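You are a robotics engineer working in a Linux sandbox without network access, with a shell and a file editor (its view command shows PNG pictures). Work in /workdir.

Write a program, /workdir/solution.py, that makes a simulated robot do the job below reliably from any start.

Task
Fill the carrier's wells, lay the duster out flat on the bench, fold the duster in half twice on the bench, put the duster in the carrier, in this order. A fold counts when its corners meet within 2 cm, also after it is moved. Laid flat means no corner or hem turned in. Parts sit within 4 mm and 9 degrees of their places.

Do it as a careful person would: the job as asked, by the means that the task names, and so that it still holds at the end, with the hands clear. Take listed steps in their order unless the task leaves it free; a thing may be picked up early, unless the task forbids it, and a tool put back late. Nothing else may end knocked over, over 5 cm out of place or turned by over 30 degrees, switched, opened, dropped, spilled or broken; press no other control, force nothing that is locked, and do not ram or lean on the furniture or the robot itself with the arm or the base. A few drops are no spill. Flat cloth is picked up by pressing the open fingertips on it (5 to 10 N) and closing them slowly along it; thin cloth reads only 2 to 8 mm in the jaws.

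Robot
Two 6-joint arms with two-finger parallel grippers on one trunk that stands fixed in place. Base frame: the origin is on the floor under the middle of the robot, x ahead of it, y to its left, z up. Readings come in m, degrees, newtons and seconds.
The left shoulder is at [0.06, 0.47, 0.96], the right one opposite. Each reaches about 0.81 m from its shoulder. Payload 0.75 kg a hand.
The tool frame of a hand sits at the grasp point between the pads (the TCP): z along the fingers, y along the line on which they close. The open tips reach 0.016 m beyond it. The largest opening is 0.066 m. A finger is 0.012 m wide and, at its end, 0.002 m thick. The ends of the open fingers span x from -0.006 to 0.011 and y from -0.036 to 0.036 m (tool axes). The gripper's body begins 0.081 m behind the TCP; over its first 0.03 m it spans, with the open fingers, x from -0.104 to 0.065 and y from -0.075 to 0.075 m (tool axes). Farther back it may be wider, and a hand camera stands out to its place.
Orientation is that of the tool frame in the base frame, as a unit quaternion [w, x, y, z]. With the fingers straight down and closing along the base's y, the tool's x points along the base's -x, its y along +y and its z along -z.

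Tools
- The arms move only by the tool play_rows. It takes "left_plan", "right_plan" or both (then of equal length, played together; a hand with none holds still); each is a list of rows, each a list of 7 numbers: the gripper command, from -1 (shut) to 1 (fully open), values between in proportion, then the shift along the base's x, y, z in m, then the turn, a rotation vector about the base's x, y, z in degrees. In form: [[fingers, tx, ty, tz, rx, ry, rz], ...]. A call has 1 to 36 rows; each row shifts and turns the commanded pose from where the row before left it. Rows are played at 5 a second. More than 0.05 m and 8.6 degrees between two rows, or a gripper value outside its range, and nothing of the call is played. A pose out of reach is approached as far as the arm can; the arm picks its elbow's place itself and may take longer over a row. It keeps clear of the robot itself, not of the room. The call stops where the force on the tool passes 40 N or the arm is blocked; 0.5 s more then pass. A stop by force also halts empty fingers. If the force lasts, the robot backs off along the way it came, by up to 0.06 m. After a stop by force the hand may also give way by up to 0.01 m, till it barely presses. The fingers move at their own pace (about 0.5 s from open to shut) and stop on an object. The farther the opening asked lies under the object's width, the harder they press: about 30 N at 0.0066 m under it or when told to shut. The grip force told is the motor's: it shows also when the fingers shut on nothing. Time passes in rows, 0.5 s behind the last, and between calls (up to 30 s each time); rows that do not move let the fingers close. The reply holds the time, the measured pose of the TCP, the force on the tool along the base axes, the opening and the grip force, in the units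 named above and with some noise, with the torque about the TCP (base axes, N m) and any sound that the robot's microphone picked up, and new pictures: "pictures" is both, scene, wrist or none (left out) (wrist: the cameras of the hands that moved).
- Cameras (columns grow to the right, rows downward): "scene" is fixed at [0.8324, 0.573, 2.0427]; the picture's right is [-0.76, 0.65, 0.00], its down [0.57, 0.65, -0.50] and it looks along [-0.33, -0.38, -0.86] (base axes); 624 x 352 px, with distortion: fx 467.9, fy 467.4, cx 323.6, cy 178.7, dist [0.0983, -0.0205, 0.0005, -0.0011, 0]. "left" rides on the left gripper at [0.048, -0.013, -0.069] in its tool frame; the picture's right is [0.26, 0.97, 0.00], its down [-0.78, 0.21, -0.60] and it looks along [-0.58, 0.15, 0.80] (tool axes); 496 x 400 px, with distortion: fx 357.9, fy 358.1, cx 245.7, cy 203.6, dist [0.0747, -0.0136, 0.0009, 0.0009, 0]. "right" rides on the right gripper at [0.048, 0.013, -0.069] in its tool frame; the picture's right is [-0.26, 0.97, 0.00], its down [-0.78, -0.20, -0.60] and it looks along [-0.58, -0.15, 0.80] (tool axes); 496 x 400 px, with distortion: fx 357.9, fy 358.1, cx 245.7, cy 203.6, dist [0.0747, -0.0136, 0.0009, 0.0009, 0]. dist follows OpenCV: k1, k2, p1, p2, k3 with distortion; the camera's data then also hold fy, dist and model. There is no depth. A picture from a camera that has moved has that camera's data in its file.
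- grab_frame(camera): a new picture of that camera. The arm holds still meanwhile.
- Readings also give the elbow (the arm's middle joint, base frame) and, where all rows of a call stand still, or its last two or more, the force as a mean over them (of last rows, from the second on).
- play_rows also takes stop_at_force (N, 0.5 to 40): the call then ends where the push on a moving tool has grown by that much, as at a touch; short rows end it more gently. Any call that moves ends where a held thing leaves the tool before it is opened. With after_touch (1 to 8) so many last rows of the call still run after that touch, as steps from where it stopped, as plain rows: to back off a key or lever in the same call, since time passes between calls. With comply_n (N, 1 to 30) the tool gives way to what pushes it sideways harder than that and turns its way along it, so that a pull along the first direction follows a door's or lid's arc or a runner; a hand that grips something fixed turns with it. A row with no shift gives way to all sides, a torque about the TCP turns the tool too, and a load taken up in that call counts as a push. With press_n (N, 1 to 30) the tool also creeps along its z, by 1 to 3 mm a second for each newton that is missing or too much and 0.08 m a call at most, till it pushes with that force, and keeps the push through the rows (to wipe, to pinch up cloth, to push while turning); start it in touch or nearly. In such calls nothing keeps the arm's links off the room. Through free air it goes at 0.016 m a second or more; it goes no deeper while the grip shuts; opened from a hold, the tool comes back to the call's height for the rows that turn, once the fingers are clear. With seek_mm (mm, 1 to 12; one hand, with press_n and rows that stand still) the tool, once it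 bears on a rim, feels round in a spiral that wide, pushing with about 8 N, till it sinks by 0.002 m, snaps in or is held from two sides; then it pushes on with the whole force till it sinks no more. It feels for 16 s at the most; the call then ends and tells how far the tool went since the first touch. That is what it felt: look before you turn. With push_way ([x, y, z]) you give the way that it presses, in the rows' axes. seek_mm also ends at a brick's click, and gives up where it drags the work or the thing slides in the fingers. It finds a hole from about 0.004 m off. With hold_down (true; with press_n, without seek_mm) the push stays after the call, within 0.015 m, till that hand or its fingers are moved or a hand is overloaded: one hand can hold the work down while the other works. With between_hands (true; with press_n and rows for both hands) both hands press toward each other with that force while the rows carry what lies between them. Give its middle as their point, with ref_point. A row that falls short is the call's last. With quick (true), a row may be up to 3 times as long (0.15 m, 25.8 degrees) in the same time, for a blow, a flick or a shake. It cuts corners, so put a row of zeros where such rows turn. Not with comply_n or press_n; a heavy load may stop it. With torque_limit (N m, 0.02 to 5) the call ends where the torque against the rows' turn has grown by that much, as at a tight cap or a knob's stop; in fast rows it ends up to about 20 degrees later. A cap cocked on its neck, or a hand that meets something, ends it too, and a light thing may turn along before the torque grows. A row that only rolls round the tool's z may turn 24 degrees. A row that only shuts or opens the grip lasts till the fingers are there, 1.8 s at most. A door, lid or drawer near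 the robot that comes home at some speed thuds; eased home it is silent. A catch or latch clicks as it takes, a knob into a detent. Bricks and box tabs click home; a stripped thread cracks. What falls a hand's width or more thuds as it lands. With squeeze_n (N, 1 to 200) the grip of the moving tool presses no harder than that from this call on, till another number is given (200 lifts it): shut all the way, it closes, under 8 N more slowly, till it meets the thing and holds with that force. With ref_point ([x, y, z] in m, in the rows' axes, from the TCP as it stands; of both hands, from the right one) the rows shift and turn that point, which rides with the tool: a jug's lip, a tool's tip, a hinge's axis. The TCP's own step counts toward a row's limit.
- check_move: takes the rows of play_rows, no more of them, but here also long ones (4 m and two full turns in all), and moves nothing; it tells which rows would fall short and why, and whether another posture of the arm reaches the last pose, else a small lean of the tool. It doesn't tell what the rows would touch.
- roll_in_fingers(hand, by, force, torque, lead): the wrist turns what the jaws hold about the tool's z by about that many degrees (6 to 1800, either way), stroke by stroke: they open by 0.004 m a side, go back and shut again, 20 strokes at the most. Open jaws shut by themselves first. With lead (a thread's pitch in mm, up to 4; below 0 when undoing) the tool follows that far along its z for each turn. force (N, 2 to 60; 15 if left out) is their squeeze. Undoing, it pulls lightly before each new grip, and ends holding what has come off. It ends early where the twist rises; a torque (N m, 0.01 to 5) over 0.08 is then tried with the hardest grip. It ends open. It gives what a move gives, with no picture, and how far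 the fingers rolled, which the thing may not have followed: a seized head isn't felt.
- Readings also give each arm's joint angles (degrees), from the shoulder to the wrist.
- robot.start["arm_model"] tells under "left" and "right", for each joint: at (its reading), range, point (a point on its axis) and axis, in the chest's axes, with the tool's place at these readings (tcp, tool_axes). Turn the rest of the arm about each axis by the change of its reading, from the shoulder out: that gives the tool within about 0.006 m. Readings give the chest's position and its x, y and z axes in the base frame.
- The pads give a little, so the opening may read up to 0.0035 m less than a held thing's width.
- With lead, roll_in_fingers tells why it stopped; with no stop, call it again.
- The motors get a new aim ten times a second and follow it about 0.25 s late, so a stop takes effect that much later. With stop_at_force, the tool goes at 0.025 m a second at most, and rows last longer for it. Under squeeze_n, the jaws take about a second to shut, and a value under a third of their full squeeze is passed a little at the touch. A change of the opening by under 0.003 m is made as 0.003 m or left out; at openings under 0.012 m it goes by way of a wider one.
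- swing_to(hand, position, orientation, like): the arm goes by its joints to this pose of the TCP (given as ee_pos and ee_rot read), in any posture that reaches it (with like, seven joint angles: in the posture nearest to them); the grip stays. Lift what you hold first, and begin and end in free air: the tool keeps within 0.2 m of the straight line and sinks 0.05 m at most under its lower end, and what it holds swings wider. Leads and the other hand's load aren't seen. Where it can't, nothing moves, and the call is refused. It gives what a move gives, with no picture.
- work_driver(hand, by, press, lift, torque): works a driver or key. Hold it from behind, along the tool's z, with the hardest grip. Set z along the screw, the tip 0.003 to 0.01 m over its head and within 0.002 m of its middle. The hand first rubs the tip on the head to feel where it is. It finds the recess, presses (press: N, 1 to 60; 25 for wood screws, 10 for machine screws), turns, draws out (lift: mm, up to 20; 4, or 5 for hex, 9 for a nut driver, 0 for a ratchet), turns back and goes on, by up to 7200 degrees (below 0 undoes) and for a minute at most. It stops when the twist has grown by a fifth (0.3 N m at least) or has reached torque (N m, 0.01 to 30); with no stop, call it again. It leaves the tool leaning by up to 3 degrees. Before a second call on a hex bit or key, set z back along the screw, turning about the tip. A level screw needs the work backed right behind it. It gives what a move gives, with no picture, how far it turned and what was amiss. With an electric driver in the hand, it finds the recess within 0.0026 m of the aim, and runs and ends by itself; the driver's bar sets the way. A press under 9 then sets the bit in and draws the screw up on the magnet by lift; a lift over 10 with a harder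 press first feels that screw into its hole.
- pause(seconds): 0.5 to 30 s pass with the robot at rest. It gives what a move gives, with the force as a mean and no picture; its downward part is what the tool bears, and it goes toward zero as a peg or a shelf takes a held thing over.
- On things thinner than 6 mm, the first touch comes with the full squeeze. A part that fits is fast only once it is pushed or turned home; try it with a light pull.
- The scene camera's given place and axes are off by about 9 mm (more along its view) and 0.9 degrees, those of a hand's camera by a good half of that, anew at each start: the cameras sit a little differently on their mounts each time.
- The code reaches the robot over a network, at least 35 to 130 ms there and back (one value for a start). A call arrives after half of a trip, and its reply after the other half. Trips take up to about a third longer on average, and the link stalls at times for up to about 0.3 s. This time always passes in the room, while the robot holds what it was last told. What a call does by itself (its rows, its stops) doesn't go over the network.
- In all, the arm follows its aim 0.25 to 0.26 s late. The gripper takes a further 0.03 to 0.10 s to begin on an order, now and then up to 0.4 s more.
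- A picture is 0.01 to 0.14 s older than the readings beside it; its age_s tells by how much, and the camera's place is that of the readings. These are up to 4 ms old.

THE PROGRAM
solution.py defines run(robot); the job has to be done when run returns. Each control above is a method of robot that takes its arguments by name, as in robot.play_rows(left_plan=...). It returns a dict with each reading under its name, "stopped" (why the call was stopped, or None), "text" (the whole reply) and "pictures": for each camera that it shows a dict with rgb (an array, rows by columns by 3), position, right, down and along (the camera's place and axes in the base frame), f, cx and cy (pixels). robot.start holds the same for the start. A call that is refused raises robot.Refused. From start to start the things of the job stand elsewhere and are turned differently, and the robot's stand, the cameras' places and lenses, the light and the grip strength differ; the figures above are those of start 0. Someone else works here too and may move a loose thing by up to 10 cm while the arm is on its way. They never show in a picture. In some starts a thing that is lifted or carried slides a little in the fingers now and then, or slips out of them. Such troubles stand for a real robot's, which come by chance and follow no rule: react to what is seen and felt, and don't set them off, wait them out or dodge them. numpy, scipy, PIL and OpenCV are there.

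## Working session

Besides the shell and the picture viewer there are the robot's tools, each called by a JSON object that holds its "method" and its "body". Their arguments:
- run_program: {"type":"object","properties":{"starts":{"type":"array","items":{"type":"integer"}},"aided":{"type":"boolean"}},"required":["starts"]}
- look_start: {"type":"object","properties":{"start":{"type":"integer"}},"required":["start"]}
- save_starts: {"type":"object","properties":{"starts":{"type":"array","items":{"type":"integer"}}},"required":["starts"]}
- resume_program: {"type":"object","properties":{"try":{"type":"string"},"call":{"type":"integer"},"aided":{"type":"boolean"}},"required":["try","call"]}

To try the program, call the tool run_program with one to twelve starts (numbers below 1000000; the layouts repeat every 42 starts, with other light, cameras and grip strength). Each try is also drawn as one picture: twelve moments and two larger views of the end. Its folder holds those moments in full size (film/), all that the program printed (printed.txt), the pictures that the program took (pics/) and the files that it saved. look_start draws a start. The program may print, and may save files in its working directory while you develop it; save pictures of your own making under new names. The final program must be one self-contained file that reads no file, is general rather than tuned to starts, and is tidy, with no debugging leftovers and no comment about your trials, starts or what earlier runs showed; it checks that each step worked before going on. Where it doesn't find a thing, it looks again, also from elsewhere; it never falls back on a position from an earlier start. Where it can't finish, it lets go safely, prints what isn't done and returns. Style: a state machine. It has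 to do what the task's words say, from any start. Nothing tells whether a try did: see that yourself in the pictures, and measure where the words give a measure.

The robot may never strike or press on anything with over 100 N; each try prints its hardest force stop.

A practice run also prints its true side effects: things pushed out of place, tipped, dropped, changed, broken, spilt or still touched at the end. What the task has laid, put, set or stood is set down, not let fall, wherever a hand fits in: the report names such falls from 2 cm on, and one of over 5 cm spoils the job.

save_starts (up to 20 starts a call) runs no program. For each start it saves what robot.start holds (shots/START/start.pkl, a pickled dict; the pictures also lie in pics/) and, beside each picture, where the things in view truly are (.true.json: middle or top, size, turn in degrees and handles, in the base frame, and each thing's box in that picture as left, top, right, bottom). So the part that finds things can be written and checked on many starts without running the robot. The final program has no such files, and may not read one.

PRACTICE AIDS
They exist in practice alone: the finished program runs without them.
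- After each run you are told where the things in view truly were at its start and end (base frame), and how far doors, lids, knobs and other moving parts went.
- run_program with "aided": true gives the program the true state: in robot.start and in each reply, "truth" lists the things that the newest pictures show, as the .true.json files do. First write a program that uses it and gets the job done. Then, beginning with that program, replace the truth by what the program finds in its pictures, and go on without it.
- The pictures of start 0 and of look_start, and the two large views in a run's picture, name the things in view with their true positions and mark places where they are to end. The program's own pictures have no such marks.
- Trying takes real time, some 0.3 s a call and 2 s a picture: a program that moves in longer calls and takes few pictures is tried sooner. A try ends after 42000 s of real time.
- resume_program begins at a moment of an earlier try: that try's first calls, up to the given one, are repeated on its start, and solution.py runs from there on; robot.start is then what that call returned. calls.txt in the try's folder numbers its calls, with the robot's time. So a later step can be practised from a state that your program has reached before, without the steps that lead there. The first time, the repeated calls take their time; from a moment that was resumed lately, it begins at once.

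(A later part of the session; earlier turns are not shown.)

```bash
cd /workdir && ls dev | head -80 && wc -l dev/a_core.py dev/d_setup.py dev/b_sight.py dev/c_parts.py dev/e_cloth.py dev/g_job.py dev/x_fold.py && cat dev/e_cloth.py
```

```text
__pycache__
a_core.py
b_sight.py
c_parts.py
cal.pkl
cal2.pkl
crop.py
d_setup.py
devjob.py
devutil.py
e_cloth.py
f_flat.py
g_job.py
geo.py
lib0.py
m0.png
m1.png
m2.png
m3.png
mont.py
mp.py
old
rings.py
sc.py
show.sh
shown.sh
sol_cloth.py
sol_parts.py
t1.py
t10.py
t11.py
t12.py
t13.py
t14.py
t15.py
t16.py
t17.py
t18.py
t19.py
t2.py
t20.py
t21.py
t3.py
t30.py
t31.py
t32.py
t33.py
t34.py
t35.py
t36.py
t37.py
t38.py
t4.py
t40.py
t41.py
t5.py
t6.py
t7.py
t8.py
t9.py
tab.py
v.png
vw.py
x_cloth.py
x_cloth_old.py
x_fold.py
x_modes.py
x_parts.py
x_pinch.py
   666 dev/a_core.py
    74 dev/d_setup.py
   229 dev/b_sight.py
   298 dev/c_parts.py
   590 dev/e_cloth.py
   202 dev/g_job.py
    92 dev/x_fold.py
  2151 total
from c_parts import *


# ---------------------------------------------------------------- seeing the duster

SIDE = 0.335        # of the square duster


def yellowness(view):
    """Above zero where the picture shows the duster's colour."""
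    red, green, blue = np.moveaxis(blur(view.rgb, 0.7), -1, 0)
    hue = np.minimum(green - 0.62 * red, 1.08 * red - green) / (green + 12)
    strength = (green - blue) / (green + 20)
    pale = view.clear & (strength < 0.27) & (hue > 0) & (green > 90)
    bench = np.percentile(strength[pale], 70) if pale.sum() > 500 else 0.17
    return np.minimum(strength - bench - 0.13, 2 * hue)


Tip = collections.namedtuple("Tip", "point inward angle index")


class Outline:
    """The duster from straight above, pieced together from views."""

    def __init__(self, middle, half, step=0.002, height=BENCH + 0.003):
        self.grid, self.height = Grid(middle[:2] - half, middle[:2] + half, step), height
        self.colour = np.full(self.grid.shape, -0.2, np.float32)
        self.creases = np.zeros(self.grid.shape, np.float32)
        self.known = np.zeros(self.grid.shape, bool)
        self.mask = self.known.copy()
        self.field = np.full(self.grid.shape, -1.0)
        self.rim = np.zeros((0, 3))

    def add(self, view):
        colour, seen = self.grid.unwarp(view, yellowness(view), self.height)
        shade = self.grid.unwarp(view, np.log(blur(view.rgb[..., 0], 1.5) + 10), self.height)[0]
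        fresh = seen & ~self.known
        self.colour[fresh], self.known = colour[fresh], self.known | seen
        self.creases[fresh] = np.hypot(*np.gradient(shade, self.grid.step))[fresh]
        patches, count = ndimage.label(ndimage.binary_opening(self.colour > 0))
        if count:
            disc = cv2.getStructuringElement(cv2.MORPH_ELLIPSE, (int(0.018 / self.grid.step) | 1,) * 2)
            largest = np.uint8(patches == np.bincount(patches.ravel())[1:].argmax() + 1)
            self.mask = ndimage.binary_fill_holes(cv2.morphologyEx(largest, cv2.MORPH_CLOSE, disc))
            self.field = ndimage.distance_transform_edt(self.mask) - ndimage.distance_transform_edt(~self.mask)
            contour = max(cv2.findContours(np.uint8(self.mask), cv2.RETR_EXTERNAL, cv2.CHAIN_APPROX_NONE)[0], key=len)
            self.rim = np.c_[self.grid.place(contour[:, 0, ::-1]), np.full(len(contour), BENCH)]
        return self

    @property
    def area(self):
        return self.mask.sum() * self.grid.step ** 2

    @property
    def middle(self):
        return at_height(self.grid.place(np.argwhere(self.mask).mean(0)), BENCH)

    def read(self, raster, points):
        return sample(raster, self.grid.cells(np.atleast_2d(points))[..., ::-1])

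    def depth(self, points):
        """How far inside the outline these points lie."""
        return self.read(self.field, points) * self.grid.step

    def unseen(self):
        """The middle of the longest stretch where the duster runs out of the views, or None."""
        edges, count = ndimage.label(self.mask & ndimage.binary_dilation(~self.known, iterations=2), np.ones((3, 3)))
        if not count:
            return None
        cells = np.argwhere(edges == np.bincount(edges.ravel())[1:].argmax() + 1)
        return at_height(self.grid.place(cells.mean(0)), BENCH)

    def tips(self, reach=0.03):
        """The corners of the outline."""
        if len(self.rim) * self.grid.step < 4 * reach:
            return []
        along = np.r_[0, np.cumsum(length(np.diff(self.rim, axis=0, append=self.rim[:1])))]

        def at(distances):
            return np.stack([np.interp(distances, along[:-1], c, period=along[-1]) for c in self.rim.T], -1)
        back, ahead = unit(at(along[:-1] - reach) - self.rim), unit(at(along[:-1] + reach) - self.rim)
        angles = np.degrees(np.arccos(np.clip((back * ahead).sum(1), -1, 1)))
        inward = unit(back + ahead)
        window = int(1.5 * reach / self.grid.step) | 1
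        hidden = self.read(np.float32(ndimage.binary_dilation(~self.known, iterations=2, border_value=1)), self.rim)
        hidden = ndimage.maximum_filter1d(hidden, window, mode="wrap") > 0
        angles[hidden | (self.depth(self.rim + inward * reach / 3) < 0)] = 180
        angles += np.linspace(0, 1e-3, len(angles))     # breaks ties
        sharpest = ndimage.minimum_filter1d(angles, window, mode="wrap")
        return [Tip(self.rim[i], inward[i], angles[i], i) for i in np.flatnonzero((angles == sharpest) & (angles < 135))]

    def roughness(self, tip):
        """How creased the cloth looks behind a tip."""
        points = np.array([tip.point + distance * way(bearing(tip.inward) + angle)
                           for distance in np.arange(0.012, 0.06, 0.003) for angle in range(-40, 41, 5)])
        points = points[self.depth(points) > 0.007]
        return self.read(self.creases, points).mean() if len(points) else np.inf

    def bulge(self, first, second):
        """How far the outline between two tips strays from the straight line."""
        rim = np.roll(self.rim, -first.index, 0) - first.point
        offsets, split = abs(rim @ np.cross(UP, unit(second.point - first.point))), second.index - first.index
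        return min(offsets[:split].max(), offsets[split:].max())

    def edge(self, point, inward, span=0.04):
        """Where a line through the point enters the duster, or None."""
        line = point + np.arange(-span, span, 0.0005)[:, None] * inward
        inside = np.flatnonzero(self.depth(line) > 0)
        if not len(inside) or inside[0] < 6 or not self.read(np.float32(self.known), line[inside[0] - 6]) > 0.99:
            return None
        return line[inside[0]]

    def corners(self):
        """Where the four sides, taken as straight, meet: near right, far right, far left, near left."""
        corners = np.c_[cv2.boxPoints(cv2.minAreaRect(np.float32(self.rim[:, :2]))), np.full(4, BENCH)]
        corners = corners[np.argsort([bearing(corner - corners.mean(0)) for corner in corners])]
        corners = np.roll(corners, -np.argmax(unit(np.roll(corners, -1, 0) - corners)[:, 0]), 0)
        lines = []
        for first, second in zip(corners, np.roll(corners, -1, 0)):
            inward = np.cross(UP, unit(second - first))
            fan = np.linspace(first, second, 30)[4:-4, None] + np.arange(-0.005, 0.1, 0.0005)[:, None] * inward
            points = fan[np.arange(len(fan)), (self.depth(fan) > 0).argmax(1)]
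            dx, dy, x, y = cv2.fitLine(np.float32(points[:, :2] * 1000), cv2.DIST_HUBER, 3, 1e-2, 1e-3).ravel()
            lines.append(np.array([-dy, dx, (dy * x - dx * y) / 1000]))
        crossings = np.cross(np.roll(lines, 1, 0), lines)
        return np.c_[crossings[:, :2] / crossings[:, 2:], np.full(4, BENCH)]

    def folds(self):
        """0, 1 or 2 where this is the outline of the duster flat, or neatly folded so often; else None."""
        if self.area < SIDE ** 2 / 5:
            return None
        corners = self.corners()
        sides = length(corners - np.roll(corners, -1, 0))
        strays = self.depth(np.linspace(corners, np.roll(corners, -1, 0), 40)[2:-2])
        print('   SHAPE area %.4f sides' % self.area, (sides * 1e3).round(), 'corners', (self.depth(corners) * 1e3).round(), 'strays', (strays.min(0) * 1e3).round(), (strays.max(0) * 1e3).round(), 'at', corners[0, :2])  # DEV
        if self.depth(corners).min() < -0.012 or abs(strays).max() > 0.011:
            return None
        for folds, shares, most in ((0, (1, 1), 0.012), (1, (0.5, 1), 0.009), (2, (0.5, 0.5), 0.009)):
            excess = sides - SIDE * np.tile(shares, 2)
            if excess.min() > -0.014 and excess.max() < most:
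                return folds
        return None


def overhead(arm, point, distance, yaw=0.0):
    """A pose that shows a point from as steeply above as the arm can reach."""
    toward, best = arm.toward(point), None
    for spot, lean in itertools.product((-0.15, -0.3), range(-25, 45, 5)):
        tool = arm.aiming(hand(toward + yaw, lean, toward), point, distance, (0.0, spot))
        steepness = unit(apply(tool, arm.mount[:3, 3]) - point)[2] + 0.1 * spot
        if (best is None or steepness > best[0]) and tool[2, 3] > BENCH + 0.09 and arm.stretch(tool) < 0.95 \
                and arm.reaches(tool):
            best = steepness, tool
    return viewpoint(arm, point, distance) if best is None else best[1]


def survey(rig, arm, expected):
    """Look until the whole outline of the duster has been seen. Returns None if it is not there."""
    outline, aim = Outline(expected, 0.55), expected
    for sway in (0, 0, 0, 15, -15, 0):
        rig.move({arm: [clear_of_bench(arm), overhead(arm, aim, 0.46, sway)]}, speed=0.3, grips={arm: 1})
        outline.add(rig.look(arm))
        if outline.area < 0.002:
            return None
        edge = outline.unseen()
        if edge is None:
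            break
        aim = edge + 0.04 * unit(edge - outline.middle)
    return outline


def close_look(rig, arm, point):
    """The outline round a point, from just above it."""
    rig.move({arm: [clear_of_bench(arm), overhead(arm, point, 0.24)]}, speed=0.25, grips={arm: 1})
    return Outline(point, 0.09, 0.001).add(rig.look(arm))


def find_duster(rig, carrier, expected):
    """The duster's outline: looked for where it is expected, then from the scene camera, then along the bench."""
    park(rig, rig.right)
    outline = None if expected is None else survey(rig, rig.left, expected)
    if outline is None:
        park(rig, rig.left)
        rough = Outline(carrier[:3, 3], 0.9, 0.004).add(rig.look_scene())
        spots = [rough.middle] if rough.area > 0.005 else []
        for spot in spots + list(apply(carrier, [(0.05, 0.4, 0), (0.05, 0.1, 0), (0.3, 0.4, 0), (0.05, 0.65, 0)])):
            outline = outline or survey(rig, rig.left, spot)
    if outline is None:
        raise Setback("the duster is not found")
    return outline


# ---------------------------------------------------------------- taking hold of the duster

DOWN = [0, 0, -1]
GAPE, BITE = 0.036, 0.028       # opening for pinching a hem, and how far the inner fingertip stands inside it
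ONE_LAYER, TWO_LAYERS = 0.0008, 0.0023      # least openings of fingers that hold so much cloth

Hold = collections.namedtuple("Hold", "tool hem")       # where it was taken; the hem's bearing from the hand's yaw


def yaw_of(arm):
    """The hand's yaw, were it stood upright."""
    axis = np.cross(arm.tool[:3, 2], -UP)
    return bearing(turn(unit(axis) * np.arccos(-arm.tool[2, 2])) @ arm.tool[:3, 1]) - 90


def easiest(arm, tools, suits=lambda tool: True):
    """The first pose well within reach, else the least stretched one within reach at all, else None."""
    for tool in sorted(tools, key=lambda tool: max(arm.stretch(tool), 0.93)):
        if arm.stretch(tool) < 0.965 and suits(tool) and arm.reaches(tool):
            return tool
    return None


def has_room(tool, opening, solids):
    """Whether a hand with its fingertips on the bench keeps clear of the robot's stand and of the solids."""
    return tool[0, 3] > 0.245 and clearance(apply(shifted(tool, UP * 0.01), hand_points(opening)), solids) > 0.002


def aloft(arm, point, yaw, *slant):
    """A pose with the fingertips at a point in the air, leaning as far as the reach needs, or None."""
    axis, most = np.cross(way(arm.toward(point)), UP), 43 + 400 * np.clip(point[2] - BENCH - 0.02, 0, 0.1)
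    rotations = [turn(axis * np.radians(lean)) @ hand(yaw, *slant) for lean in (*np.arange(0, most, 2.5), -10, -20, -30)]
    return easiest(arm, [holding(rotation, point) for rotation in rotations if rotation[2, 2] < -np.cos(np.radians(most))])


def clear_of_bench(arm, height=0.12):
    raised = aloft(arm, at_height(arm.tip, BENCH + height), yaw_of(arm)) if arm.tip[2] < BENCH + height else arm.tool
    return backed(arm.tool, height) if raised is None else raised


def hand_solid(tool):
    """The gripper's body as an obstacle for the other hand."""
    return tool @ pose(position=(-0.02, 0, -0.25)), np.array([0.085, 0.075, 0.11]), 0.015


def over_hem(arm, point, inward, solids, freedom=30, tilt=2.5):
    """A pose with one fingertip on the cloth and the other on the bench beside the hem, or None."""
    toward, tools = arm.toward(point), []
    for change, lean in itertools.product(sorted(range(-freedom, freedom + 1, 10), key=abs), (*range(0, 46, 5), -15)):
        closing = way(bearing(inward) + change)
        rotation = turn(np.cross(closing, UP) * np.radians(tilt)) @ hand(toward + wrap(bearing(closing) + 90 - toward, 180), lean)
        tools.append(holding(rotation, point + (BITE - GAPE / 2) * closing))
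    return easiest(arm, tools, lambda tool: has_room(tool, GAPE, solids))


def over_corner(arm, tip, other, solids):
    """A pose for pinching a tip by the hem that runs toward another point, with the ways into and along it."""
    side = np.sign(np.cross(tip.inward, other - tip.point)[2]) or 1.0
    along = way(bearing(tip.inward) + side * min(tip.angle, 100) / 2)
    inward = side * np.cross(along, UP)
    return over_hem(arm, tip.point + 0.018 * along, inward, solids), inward, along


def press_on(rig, arm, tool, opening, force):
    """Bring the open fingertips down to a pose and press them on what lies there."""
    if tool is None:
        raise Setback("a place on the duster is out of reach")
    rig.move({arm: [shifted(tool, UP * 0.08), shifted(tool, UP * 0.045)]}, grips={arm: order(opening)}, squeeze_n=200)
    rig.move({arm: shifted(tool, UP * 0.025)}, speed=0.08)
    rig.move({arm: shifted(tool, UP * 0.009)}, speed=0.06)
    if length(gap(arm.tool, shifted(tool, UP * 0.009))[3:]) > 0.012:
        raise Setback("the hand did not get to the duster")
    rig.play({arm: [None] * 6}, press_n=force, push_way=DOWN)


def pinch(rig, arm, tool, inward, least=ONE_LAYER, opening=GAPE, follow=0.55):
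    """Gather the cloth between the pressed fingertips, the hand following the inner one, and lift it; or let it be."""
    press_on(rig, arm, tool, opening, 7)
    closing = unit(at_height(tool[:3, 1], 0)) * np.sign(tool[:3, 1] @ inward)
    widths = np.r_[np.arange(opening - 0.005, 0.006, -0.005), 0, 0]
    steps = -follow * np.diff(np.r_[opening, np.maximum(widths, 0.004)]) / 2
    rows = [[float(order(width)), *map(float, step * closing), 0, 0, 0] for width, step in zip(widths, steps)]
< truncated lines 353-401 >
....tool if end is None else end for arm, end in ends.items()}, speed=0.08)
    rig.move({arm: clear_of_bench(arm) for arm in holds}, grips=dict.fromkeys(holds, 1.0))
    holds.clear()


# ---------------------------------------------------------------- laying the duster out

HAND_OVER = np.array([0.04, 0.27, 0.0])     # a spot beside the carrier that both hands reach


def lane(carrier, least_x, least_y):
    """A frame for the work left of the carrier, its origin where the duster's near right corner is to lie."""
    frame = holding(spin(min(bearing(carrier[:3, 0]), 0.0)), apply(carrier, (0.21, 0.225, 0)), np.array([SIDE, 0, 0]))
    return shifted(frame, frame[:3, :2] @ np.maximum([least_x, least_y] - frame[:2, 3], 0))


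def choose_tips(rig, outline, carrier, marks, solids):
    """The tips most like the ends of one hem, for the right hand and the left, and which to pull into reach first."""
    def doubt(tip):
        return (abs(tip.angle - 88) / 15 + min(outline.roughness(tip), 40) / 12
                + sum(weight for point, weight in marks if length(tip.point - point) < 0.055))

    def taking(arm, tip, other, *more):
        return over_corner(arm, tip, other.point, solids + list(more))[0]

    tips = [tip for tip in outline.tips() if apply(inverse(carrier), tip.point)[0] > -0.142]
    doubts, choices = [doubt(tip) for tip in tips], []
    for (first, one), (second, two) in itertools.permutations(zip(tips, doubts), 2):
        across = second.point - first.point
        cost = (one + two + 40 * outline.bulge(first, second) + 0.5 * (1 - unit(across)[1])
                + max(3 * (SIDE - length(across)), 40 * (length(across) - SIDE - 0.01)))
        right = taking(rig.right, first, second)
        if right is not None and across[1] > 0.08 and taking(rig.left, second, first, hand_solid(right)) is not None:
            choices.append((cost, first, second, None))
        elif length(first.point - apply(carrier, HAND_OVER)) > 0.07 and taking(rig.left, first, second) is not None:
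            choices.append((cost + 1.0, first, second, first))
        elif right is not None and taking(rig.left, second, first) is not None:
            choices.append((cost + 1.0, first, second, second))
    for c in sorted(choices, key=lambda choice: choice[0])[:3]: print('   CHOICE %.1f: %d %d pull %s' % (c[0], c[1].angle, c[2].angle, c[3] and int(c[3].angle)))  # DEV
    return min(choices, key=lambda choice: choice[0], default=(np.inf, None, None, None))


def pull_corner(rig, holds, tip, other, goal, hem, solids):
    """Pull a tip low over the bench to a goal, and leave its hem pointing along a bearing."""
    arm = rig.left
    take_corner(rig, holds, arm, tip, other, solids)
    points = at_height(goal + 0.3 * (arm.tip - goal), BENCH + 0.03), at_height(goal, BENCH + 0.011)
    carry(rig, {arm: [aloft(arm, point, hem - holds[arm].hem) for point in points]})
    release(rig, holds, 0.025 * way(hem - 90 * np.sign(np.cross(tip.inward, other - tip.point)[2])))


def fetch(rig, holds, outline, goal, solids):
    """Take the duster by a bunch from its middle, wherever it lies, and trail it out round a goal."""
    spots = outline.grid.points(BENCH)[::5, ::5][outline.mask[::5, ::5]]
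    for spot, arm in itertools.product(spots[np.argsort(-outline.depth(spots))], rig.arms):
        tool = aloft(arm, spot, arm.toward(spot))
        if tool is not None and has_room(tool, OPENING, solids):
            break
    else:
        raise Setback("the duster is out of reach")
    park(rig, rig.other(arm))
    if not pinch(rig, arm, tool, np.zeros(3), opening=OPENING):
        raise Setback("the fingers got no hold of the duster")
    holds[arm] = Hold(arm.tool, 0.0)
    carry(rig, {arm: [clear_of_bench(arm, 0.25)]})
    trail_out(rig, holds, arm, goal)


def trail_out(rig, holds, arm, goal):
    """Lay the duster that hangs from one hand down round a goal."""
    ahead = way(rig.right.toward(goal))
    points = [goal + distance * ahead + UP * height for distance, height in ((0.03, 0.34), (0.02, 0.16), (-0.08, 0.025))]
    carry(rig, {arm: [aloft(arm, point, yaw_of(arm)) for point in points]})
    release(rig, holds)


def carry_hem(rig, holds, frame, span, legs, speed=0.2):
    """Both hands carry a hem along the frame through (x, height) legs."""
    goals, apart = {}, np.clip(400 * (0.26 - span), 0, 35)      # on a short hem the hands lean away from each other
    for arm, y, side in ((rig.right, 0.016, 1), (rig.left, 0.016 + span, -1)):
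        along = bearing(side * frame[:3, 1])
        goals[arm] = [aloft(arm, apply(frame, (x, y, z)), along - holds[arm].hem, apart, along) for x, z in legs]
    carry(rig, goals, speed)


def tauten(rig, span):
    """Draw the left hand away, to a hem's length or until the cloth between the hands is taut. Returns their distance."""
    left, right = rig.left, rig.right
    away, pulls = unit(at_height(left.tip - right.tip, 0)), []
    while span < SIDE - 0.058 and len(pulls) < 20:
        before = length(left.tip - right.tip)
        carry(rig, {left: [shifted(left.tool, away * 0.012)]}, speed=0.08)
        pulls.append((right.force - left.force) @ away / 2)
        span = length(left.tip - right.tip)
        print('   SPAN %.3f gain %.3f pull %.1f' % (span, span - before, pulls[-1]))  # DEV
        if span - before < 0.006 or pulls[-1] - pulls[0] > 2.5:
            return span - 0.008
    return span


def take_hem(rig, holds, first, second, solids):
    """The right hand takes one tip, then the left hand the other."""
    park(rig, rig.left)
    take_corner(rig, holds, rig.right, first, second.point, solids)
    take_corner(rig, holds, rig.left, second, first.point, solids + [hand_solid(rig.right.tool)])


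def hang_up(rig, holds, frame):
    """Let the duster hang taut from both hands. Returns their distance."""
    span = min(length(rig.left.tip - rig.right.tip) - 0.003, SIDE - 0.04)
    carry(rig, {arm: [backed(arm.tool, 0.08)] for arm in holds})
    carry_hem(rig, holds, frame, span, [(0.07, 0.37)])
    return tauten(rig, span)


def dip(rig, holds, frame, span, carrier):
    """Lower the hanging duster before the bench's edge, to be drawn over it."""
    before = apply(inverse(frame) @ carrier, [(-0.185, 0.25, 0), (-0.185, 0.55, 0)])[:, 0].min()
    carry_hem(rig, holds, frame, span, [(before, 0.37), (before, 0.28)])


def lay_away(rig, holds, frame, span, solids):
    """Draw the hanging duster along the bench, away from the robot, until it lies."""
    arm, yaw = rig.right, bearing(frame[:3, 0]) + 90 - holds[rig.right].hem
    ends = itertools.product(np.arange(0.33, 0.2, -0.005), np.arange(0.015, 0.066, 0.005))
    for reach, height in sorted(ends, key=lambda end: end[1] - 0.8 * end[0] + 3 * max(0.0, 0.315 - end[0])):
        last = aloft(arm, apply(frame, (reach, 0.016, height)), yaw)
        if last is not None and arm.stretch(last) < 0.96 and clearance(apply(last, hand_points(GAPE)), solids) > 0.003:
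            break
    print('   release at %.3f %.3f' % (reach, height))  # DEV
    carry_hem(rig, holds, frame, span, [(0.045, 0.26), (0.155, 0.19), (0.25, 0.09), (reach, height)])
    release(rig, holds, 0.035 * frame[:3, 0])


def lay_back(rig, holds, frame, span):
    """Draw the hanging duster along the bench, toward the robot, until it lies."""
    arm, yaw = rig.right, bearing(frame[:3, 0]) + 90 - holds[rig.right].hem
    reach = next((x for x in np.arange(0.45, 0.3, -0.01) if aloft(arm, apply(frame, (x + 0.005, 0.016, 0.35)), yaw) is not None), 0.3)
    print('   reach %.3f' % reach)  # DEV
    carry_hem(rig, holds, frame, span, [(reach, 0.35), (reach - 0.015, 0.31)])
    carry_hem(rig, holds, frame, span, [(reach - 0.12, 0.24), (0.13, 0.09), (0.04, 0.014)], speed=0.15)
    release(rig, holds, -0.025 * frame[:3, 0])


# ---------------------------------------------------------------- folding the duster

def lower_hem(rig, arm, expected, inward):
    """How far inward of its expected place the hem that lies on the bench is seen, from the hand above it."""
    outline, along = Outline(expected, 0.09, 0.001).add(rig.look(arm)), np.cross(UP, inward)
    points = [outline.edge(expected + offset * along, inward) for offset in np.arange(-0.04, 0.041, 0.003)]
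    points = np.array([point - expected for point in points if point is not None])
    draw(rig, outline, 'hem', [expected, *(p + expected for p in points[::3])])  # DEV
    if len(points) < 6:
        raise Setback("the duster's lower hem is not seen")
    print('   HEM', arm.side, len(points), np.polyfit(points @ along, points @ inward, 1))  # DEV
    return np.polyfit(points @ along, points @ inward, 1)[1]


def fold_square(rig, holds, frame, carrier):
    """Lay the held duster's lower half anew, bring the held hem back onto the other, slack, and pull it straight there."""
    span, ahead = SIDE - 0.062, frame[:3, 0]
    carry(rig, {arm: [backed(arm.tool, 0.08)] for arm in holds})
    dip(rig, holds, frame, span, carrier)
    carry_hem(rig, holds, frame, span, [(-0.02, 0.26), (0.09, 0.21), (0.18, 0.16)], speed=0.15)
    carry_hem(rig, holds, frame, span, [(0.225, 0.16)], speed=0.06)
    carry_hem(rig, holds, frame, span, [(0.185, 0.14), (0.125, 0.12), (0.07, 0.08)], speed=0.1)
    hems, middle = [], 0.016 + span / 2
    for arm, side in ((rig.right, 1), (rig.left, -1)):
        hems.append(lower_hem(rig, arm, apply(frame, (0, middle - side * 0.11, 0)), ahead))
    skew = (hems[0] - hems[1]) / 0.22
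    lower, goals = frame @ pose(turn(UP * skew), (np.mean(hems), middle - skew * SIDE / 2, 0)), {}
    for arm, side in ((rig.right, 1), (rig.left, -1)):
        flap = np.clip(BITE + np.mean(hems) + side * skew * span / 2, 0.02, 0.038)      # a deep hold drew its side farther
        print('   FLAP %.3f' % (BITE + np.mean(hems) + side * skew * span / 2))  # DEV
        legs = [(flap + 0.012, span, 0.045), (flap, span, 0.02), (flap, SIDE - 0.037, 0.016)]
        goals[arm] = [aloft(arm, apply(lower, (x, -side * apart / 2, z)), bearing(side * lower[:3, 1]) - holds[arm].hem)
                      for x, apart, z in legs]
    carry(rig, goals, speed=0.06)
    release(rig, holds, -0.03 * ahead)


def fold_strip(rig, holds, corners, solids):
    """With the left hand, draw the strip toward the carrier and bring its right end onto its left end."""
    arm = rig.left
    right, left = (near + 0.42 * (far - near) for near, far in (corners[[0, 1]], corners[[3, 2]]))
    along = unit(left - right)
    right = close_look(rig, arm, right).edge(right, along)
    if right is None:
        raise Setback("the strip's end is no longer where it was seen")
    if not pinch(rig, arm, over_hem(arm, right, along, solids, 0, 4), along, TWO_LAYERS, follow=1.0):
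        raise Setback("the fingers did not get both layers")
    holds[arm], yaw, whole = Hold(arm.tool, 0.0), yaw_of(arm), length(left - right)

    def poses(end, legs):
        return [holding(hand(yaw, -lean, bearing(along)), end - distance * along + UP * height) for distance, height, lean in legs]

    pull = np.clip((left[1] + right[1]) / 2 - 0.105, 0.0, 0.2)
    carry(rig, {arm: poses(left, [(whole - 0.01, 0.05, 0), (whole + pull - 0.025, 0.07, 15)])}, speed=0.1)
    left = left - pull * along
    carry(rig, {arm: poses(left, [(whole - 0.05, 0.07, 35), (whole - 0.09, 0.08, 50), (whole - 0.17, 0.08, 45),
                                  (0.08, 0.064, 35), (0.045, 0.05, 30)])}, speed=0.1)
    left = left - lower_hem(rig, arm, left, -along) * along
    carry(rig, {arm: poses(left, [(0.008, 0.018, 30)])}, speed=0.05)
    rig.set_grip(arm, 0.02)
    holds.clear()
    rig.move({arm: poses(left, [(-0.02, 0.04, 30), (-0.02, 0.1, 10)])}, speed=0.08)


def smooth_corner(rig, arm, corner, inward):
    """Stroke a corner outward, just over the cloth, and pat it down."""
    start, end = (aloft(arm, corner + inset * inward + UP * 0.008, arm.toward(corner)) for inset in (0.05, 0.012))
    if start is not None and end is not None and end[0, 3] > 0.245:
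        rig.move({arm: [clear_of_bench(arm), shifted(start, UP * 0.1), shifted(start, UP * 0.03)]}, grips={arm: order(0.014)})
        if not rig.move({arm: [start, end]}, speed=0.06):
            rig.play({arm: [None] * 6}, press_n=4, push_way=DOWN)
        rig.move({arm: backed(arm.tool, 0.05)})


# ---------------------------------------------------------------- putting the duster away

def lower_finger(rotation, opening):
    """The outside of the lower fingertip of a leaning hand, in the tool frame."""
    return TIP - np.array([0, np.sign(rotation[2, 1]) * (opening / 2 + 0.002), 0])


def take_packet(rig, holds, corners):
    """Slide the right hand's lower finger under the folded duster's crease and shut the upper one on it."""
    arm, opening = rig.right, 0.04
    inward = np.cross(UP, unit(corners[1] - corners[0]))
    crease = close_look(rig, arm, corners[:2].mean(0)).edge(corners[:2].mean(0), inward)
    if crease is None:
        raise Setback("the folded duster is no longer where it was seen")

    def at(rotation, inset, height, width=opening):
        return holding(rotation, crease + inset * inward + UP * height, lower_finger(rotation, width))

    tool = easiest(arm, [at(hand(bearing(inward) + change - 90, lean, bearing(inward) + change), 0.016, 0)
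                         for change, lean in ((0, 48), (-10, 48), (-20, 48), (-20, 52))])
    if tool is None:
        raise Setback("the folded duster is out of reach")
    rotation = tool[:3, :3]
    press_on(rig, arm, at(rotation, -0.015, 0), opening, 3)
    height = apply(arm.tool, lower_finger(rotation, opening))[2] - BENCH
    rig.move({arm: at(rotation, 0.016, height)}, speed=0.04)
    widths = np.r_[np.arange(opening - 0.007, 0.006, -0.007), 0, 0]
    rig.play({arm: [at(rotation, 0.016, height + 0.001, max(width, 0.006)) for width in widths]}, {arm: order(widths)})
    holds[arm] = Hold(arm.tool, wrap(bearing(inward) - yaw_of(arm)))
    note(rig, 'PACKET', arm)  # DEV
    rig.move({arm: shifted(arm.tool, UP * 0.02 - 0.01 * inward)}, speed=0.06)
    note(rig, 'PACKET', arm)  # DEV
    if arm.width < 0.003:
        raise Setback("the fingers did not get all layers")


def stow_packet(rig, holds, carrier):
    """Draw the folded duster, crease first and low, over the carrier's wall and lay it in the compartment."""
    arm, behind = rig.right, bearing(carrier[:3, 1])

    def poses(legs):
        return [aloft(arm, apply(carrier, (0, COMPARTMENT[1] + y, z)), behind - hem, lean, behind) for y, z, lean in legs]

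    hem = holds[arm].hem
    carry(rig, {arm: [shifted(arm.tool, UP * 0.02 - 0.03 * carrier[:3, 1])]}, speed=0.08)
    carry(rig, {arm: poses([(0.17, 0.09, 48), (0.0, 0.09, 40)])}, speed=0.08)
    carry(rig, {arm: poses([(-0.022, 0.06, 25), (-0.047, 0.035, 12), (-0.052, 0.018, 10)])}, speed=0.06)
    rig.set_grip(arm, 0.03)
    holds.clear()
    rig.move({arm: poses([(-0.062, 0.15, 5)])}, speed=0.08)
```

```bash
cd /workdir && cat dev/x_fold.py | tail -n 150; cat dev/t41.py; cat solution.py
```

```text
from devjob import *
import e_cloth
def leg(rig,say):
    c=tcorners(rig); print(say,*[((a.tip-UP*BENCH)*1e3).round().astype(int) for a in (rig.right,rig.left)],'w',round(rig.right.width*1e3,1),round(rig.left.width*1e3,1),'|',*((c-UP*BENCH)*1e3).round().astype(int))
def take_p(job,arm,tip,other,lip,gape,side):
    rig=job.rig; o=close_look(rig,arm,tip.point+0.02*tip.inward); tip=min(o.tips(),key=lambda t:length(t.point-tip.point))
    b=unit(other-tip.point); a=np.cross(b,UP); a*=np.sign(a@tip.inward)
    p=tip.point+((o.edge(tip.point+side*b,a)-tip.point)@a+lip+gape/2)*a; p=o.edge(p,b)+side*b
    T=easiest(arm,[holding(hand(bearing(b),lean),p) for lean in range(0,46,5)])
    press_on(rig,arm,T,gape,7); widths=np.r_[np.arange(gape-0.005,0.006,-0.005),0,0]
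    rig.play({arm:[None]*len(widths)},{arm:order(widths)},press_n=7,push_way=DOWN)
    rig.move({arm:shifted(arm.tool,UP*0.025+a*gape/2)},speed=0.08); leg(rig,'TAKEN')
    job.holds[arm]=Hold(arm.tool,wrap(bearing(b)-yaw_of(arm)))
def fold_p(job,lip=0.012,gape=0.044,side=0.015,slack=0.02,force=4):
    rig,holds=job.rig,job.holds; o=job.outline; q=o.corners(); L,R=rig.arms
    a,b=[min(o.tips(),key=lambda t:length(t.point-q[i])) for i in (0,3)]
    park(rig,L); take_p(job,R,a,b.point,lip,gape,side); take_p(job,L,b,a.point,lip,gape,side)
    frame=lane(job.carrier,0.3,0.01); full=SIDE-2*side; span=full-slack; ahead=frame[:3,0]; depth=lip+gape
    carry(rig,{arm:[backed(arm.tool,0.08)] for arm in holds})
    before=apply(inverse(frame)@job.carrier,[(-0.185,0.25,0),(-0.185,0.55,0)])[:,0].min()
    carry_hem(rig,holds,frame,span,[(before,0.34),(before,0.25)]); leg(rig,'hang')
    carry_hem(rig,holds,frame,span,[(-0.02,0.235),(0.08,0.19),(0.165,0.14)],speed=0.15)
    carry_hem(rig,holds,frame,span,[(0.21,0.14)],speed=0.06); leg(rig,'drag')
    carry_hem(rig,holds,frame,span,[(0.175,0.12),(0.125,0.105),(0.085,0.075)],speed=0.1)
    middle=0.016+span/2; hems=[lower_hem(rig,arm,apply(frame,(0,middle-s*0.11,0)),ahead) for arm,s in ((R,1),(L,-1))]
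    skew=(hems[0]-hems[1])/0.22; lower=frame@pose(turn(UP*skew),(np.mean(hems),middle-skew*SIDE/2,0)); ahead=lower[:3,0]
    def at(arm,s,x,apart,z): return easiest(arm,[holding(hand(bearing(s*lower[:3,1]),lean),apply(lower,(x,-s*apart/2,z))) for lean in range(0,46,5)])
    carry(rig,{arm:[at(arm,s,*l) for l in ((depth+0.002,span,0.045),(depth-0.004,full,0.025),(depth,full,0.012))] for arm,s in ((R,1),(L,-1))},speed=0.06); leg(rig,'low')
    rig.play({arm:[None]*6 for arm in holds},press_n=force,push_way=DOWN); leg(rig,'pressed'); shot(rig,L,'0L'); shot(rig,R,'0R')
    widths=np.linspace(0.009,gape,8); steps=np.diff(np.r_[-0.002,widths])/2
    rows=[[float(order(w)),*map(float,-d*ahead),0,0,0] for w,d in zip(widths,steps)]
    rig.take(rig.robot.play_rows(left_plan=rows,right_plan=rows,press_n=force,push_way=DOWN)); L.grip=R.grip=float(order(gape)); leg(rig,'spread'); shot(rig,L,'1L'); shot(rig,R,'1R')
    rig.move({arm:clear_of_bench(arm) for arm in holds}); holds.clear(); leg(rig,'off')
    job.expected=apply(frame,(SIDE/4,SIDE/2,0)); job.folds=0; return job.inspect_duster()
def take_b(job,arm,tip,other,e,tl=3.0,follow=0.7):
    rig=job.rig
    for k in range(3):
        o=close_look(rig,arm,tip.point+0.02*tip.inward); tip=min(o.tips(),key=lambda t:length(t.point-tip.point))
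        b=unit(other-tip.point); a=np.cross(b,UP); a*=np.sign(a@tip.inward)
        p=o.edge(tip.point+0.025*b,a)+e*a; p=o.edge(p+0.006*a,b)-0.006*a
        if pinch(rig,arm,over_hem(arm,p,b,job.solids(None),tilt=tl),b,follow=follow): break
    leg(rig,'TAKEN'); job.holds[arm]=Hold(arm.tool,wrap(bearing(b)-yaw_of(arm)))
def fold_b(job,e=0.008,slack=0.008,wipe=0.02,more=(0,0)):
    rig,holds=job.rig,job.holds; o=job.outline; q=o.corners(); L,R=rig.arms
    a,b=[min(o.tips(),key=lambda t:length(t.point-q[i])) for i in (0,3)]
    park(rig,L); take_b(job,R,a,b.point,e); take_b(job,L,b,a.point,e)
    frame=lane(job.carrier,0.3,0.01); full=SIDE-2*0.03; span=full-slack; ahead=frame[:3,0]; depth=e
    carry(rig,{arm:[backed(arm.tool,0.08)] for arm in holds})
    before=apply(inverse(frame)@job.carrier,[(-0.185,0.25,0),(-0.185,0.55,0)])[:,0].min()
    carry_hem(rig,holds,frame,span,[(before,0.38),(before,0.29)]); leg(rig,'hang')
    carry_hem(rig,holds,frame,span,[(-0.02,0.28),(0.1,0.23),(0.19,0.175)],speed=0.15)
    carry_hem(rig,holds,frame,span,[(0.235,0.175)],speed=0.06); leg(rig,'drag')
    carry_hem(rig,holds,frame,span,[(0.19,0.155),(0.115,0.125),(0.05,0.075)],speed=0.1); shot(rig,L,'0L'); shot(rig,R,'0R')
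    middle=0.016+span/2; c=apply(inverse(frame),tcorners(rig)+(0.009,-0.002,0)); c=c[np.argsort(c[:,2])[:2]]; c=c[np.argsort(c[:,1])]
    skew=(c[0,0]-c[1,0])/0.33; lower=frame@pose(turn(UP*skew),(*c.mean(0)[:2],0)); ahead=lower[:3,0]; print('lower',c.mean(0)-(0,middle,0),skew)
    def at(arm,s,x,apart,z): return aloft(arm,apply(lower,(x,-s*apart/2,z)),bearing(s*lower[:3,1])-holds[arm].hem)
    carry(rig,{arm:[at(arm,s,*l) for l in ((depth+more[s<0]+0.012,span,0.04),(depth+more[s<0],full,0.014))] for arm,s in ((R,1),(L,-1))},speed=0.06); leg(rig,'low')
    rig.play({arm:[None]*3 for arm in holds},dict.fromkeys(holds,order(0.036))); leg(rig,'open'); shot(rig,L,'1L'); shot(rig,R,'1R')
    rig.move({arm:shifted(arm.tool,-s*wipe*lower[:3,1]) for arm,s in ((R,1),(L,-1))},speed=0.08)
    rig.move({arm:clear_of_bench(arm) for arm in holds}); holds.clear(); leg(rig,'off')
    job.expected=apply(frame,(SIDE/4,SIDE/2,0)); job.folds=0; return job.inspect_duster()
def lower_corner(rig,arm,expected,ahead,across):
    o=Outline(expected,0.09,0.001).add(rig.look(arm))
    def off(p,inward,half):
        pts=[o.edge(p+s*np.cross(UP,inward),inward,0.05) for s in np.arange(-half,half,0.002)]
        d=[(q-p)@inward for q in pts if q is not None]; return np.median(d) if len(d)>2 else None
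    h=off(expected+0.03*across,ahead,0.012); s=None if h is None else off(expected+(h+0.012)*ahead,across,0.007)
    c=None if s is None else expected+h*ahead+s*across
    draw(rig,o,'hem',[expected]+([] if c is None else [c])); print('CORNER',arm.side,h,s,c); return c
def fold_b(job,e=0.008,slack=0.008,wipe=0.02,out=0.028,z=0.014,slant=0):
    rig,holds=job.rig,job.holds; o=job.outline; q=o.corners(); L,R=rig.arms; S=((R,1),(L,-1))
    a,b=[min(o.tips(),key=lambda t:length(t.point-q[i])) for i in (0,3)]
    park(rig,L); take_b(job,R,a,b.point,e); take_b(job,L,b,a.point,e)
    frame=lane(job.carrier,0.3,0.01); span=SIDE-2*0.03-slack; ahead,across=frame[:3,0],frame[:3,1]
    carry(rig,{arm:[backed(arm.tool,0.08)] for arm in holds})
    before=apply(inverse(frame)@job.carrier,[(-0.185,0.25,0),(-0.185,0.55,0)])[:,0].min()
    carry_hem(rig,holds,frame,span,[(before,0.38),(before,0.3)]); leg(rig,'hang')
    carry_hem(rig,holds,frame,span,[(-0.02,0.28),(0.09,0.23),(0.17,0.175)],speed=0.15)
    carry_hem(rig,holds,frame,span,[(0.2,0.16)],speed=0.06); leg(rig,'drag')
    middle=0.016+span/2
    def at(arm,s,p,*sl): return aloft(arm,p,bearing(s*across)-holds[arm].hem,*sl)
    c={L:None,R:None}
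    for legs in (((0.15,0.125,20),(0.065,0.07,45)),((0.04,0.06,45),),((0.015,0.055,45),)):
        carry(rig,{arm:[at(arm,s,apply(frame,(x,middle-s*span/2,zz)),l,bearing(ahead)+s*145) for x,zz,l in legs] for arm,s in S},speed=0.1); leg(rig,'look')
        c={arm:lower_corner(rig,arm,apply(frame,(0.0,middle-s*SIDE/2,0)),ahead,s*across) for arm,s in S}
        if c[L] is not None and c[R] is not None: break
    across=unit(c[L]-c[R]); ahead=np.cross(across,UP); m=(c[L]+c[R])/2
    carry(rig,{arm:[at(arm,s,m+x*ahead-s*y*across+UP*zz,slant,bearing(s*across)) for x,y,zz in ((e+0.02,span/2,0.04),(e,SIDE/2-out,z))] for arm,s in S},speed=0.06); leg(rig,'low')
    rig.play({arm:[None]*3 for arm in holds},dict.fromkeys(holds,order(0.036))); leg(rig,'open')
    rig.move({arm:shifted(arm.tool,-s*wipe*across) for arm,s in S},speed=0.08)
    rig.move({arm:clear_of_bench(arm) for arm in holds}); holds.clear(); leg(rig,'off')
    job.expected=apply(frame,(SIDE/4,SIDE/2,0)); job.folds=0; return job.inspect_duster()
import sys,pickle,glob; sys.path.insert(0,'/workdir/dev')
from devjob import *
lay=pickle.load(open('/workdir/ck/layouts.pkl','rb')); print(type(lay), lay[0] if not isinstance(lay,dict) else list(lay.items())[0])
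import sys; sys.path.insert(0,'/workdir/dev')
from x_fold import *
@guarded
def run(robot):
    job=resumed('cyc3_13',robot); fold_b(job,slant=25)
```

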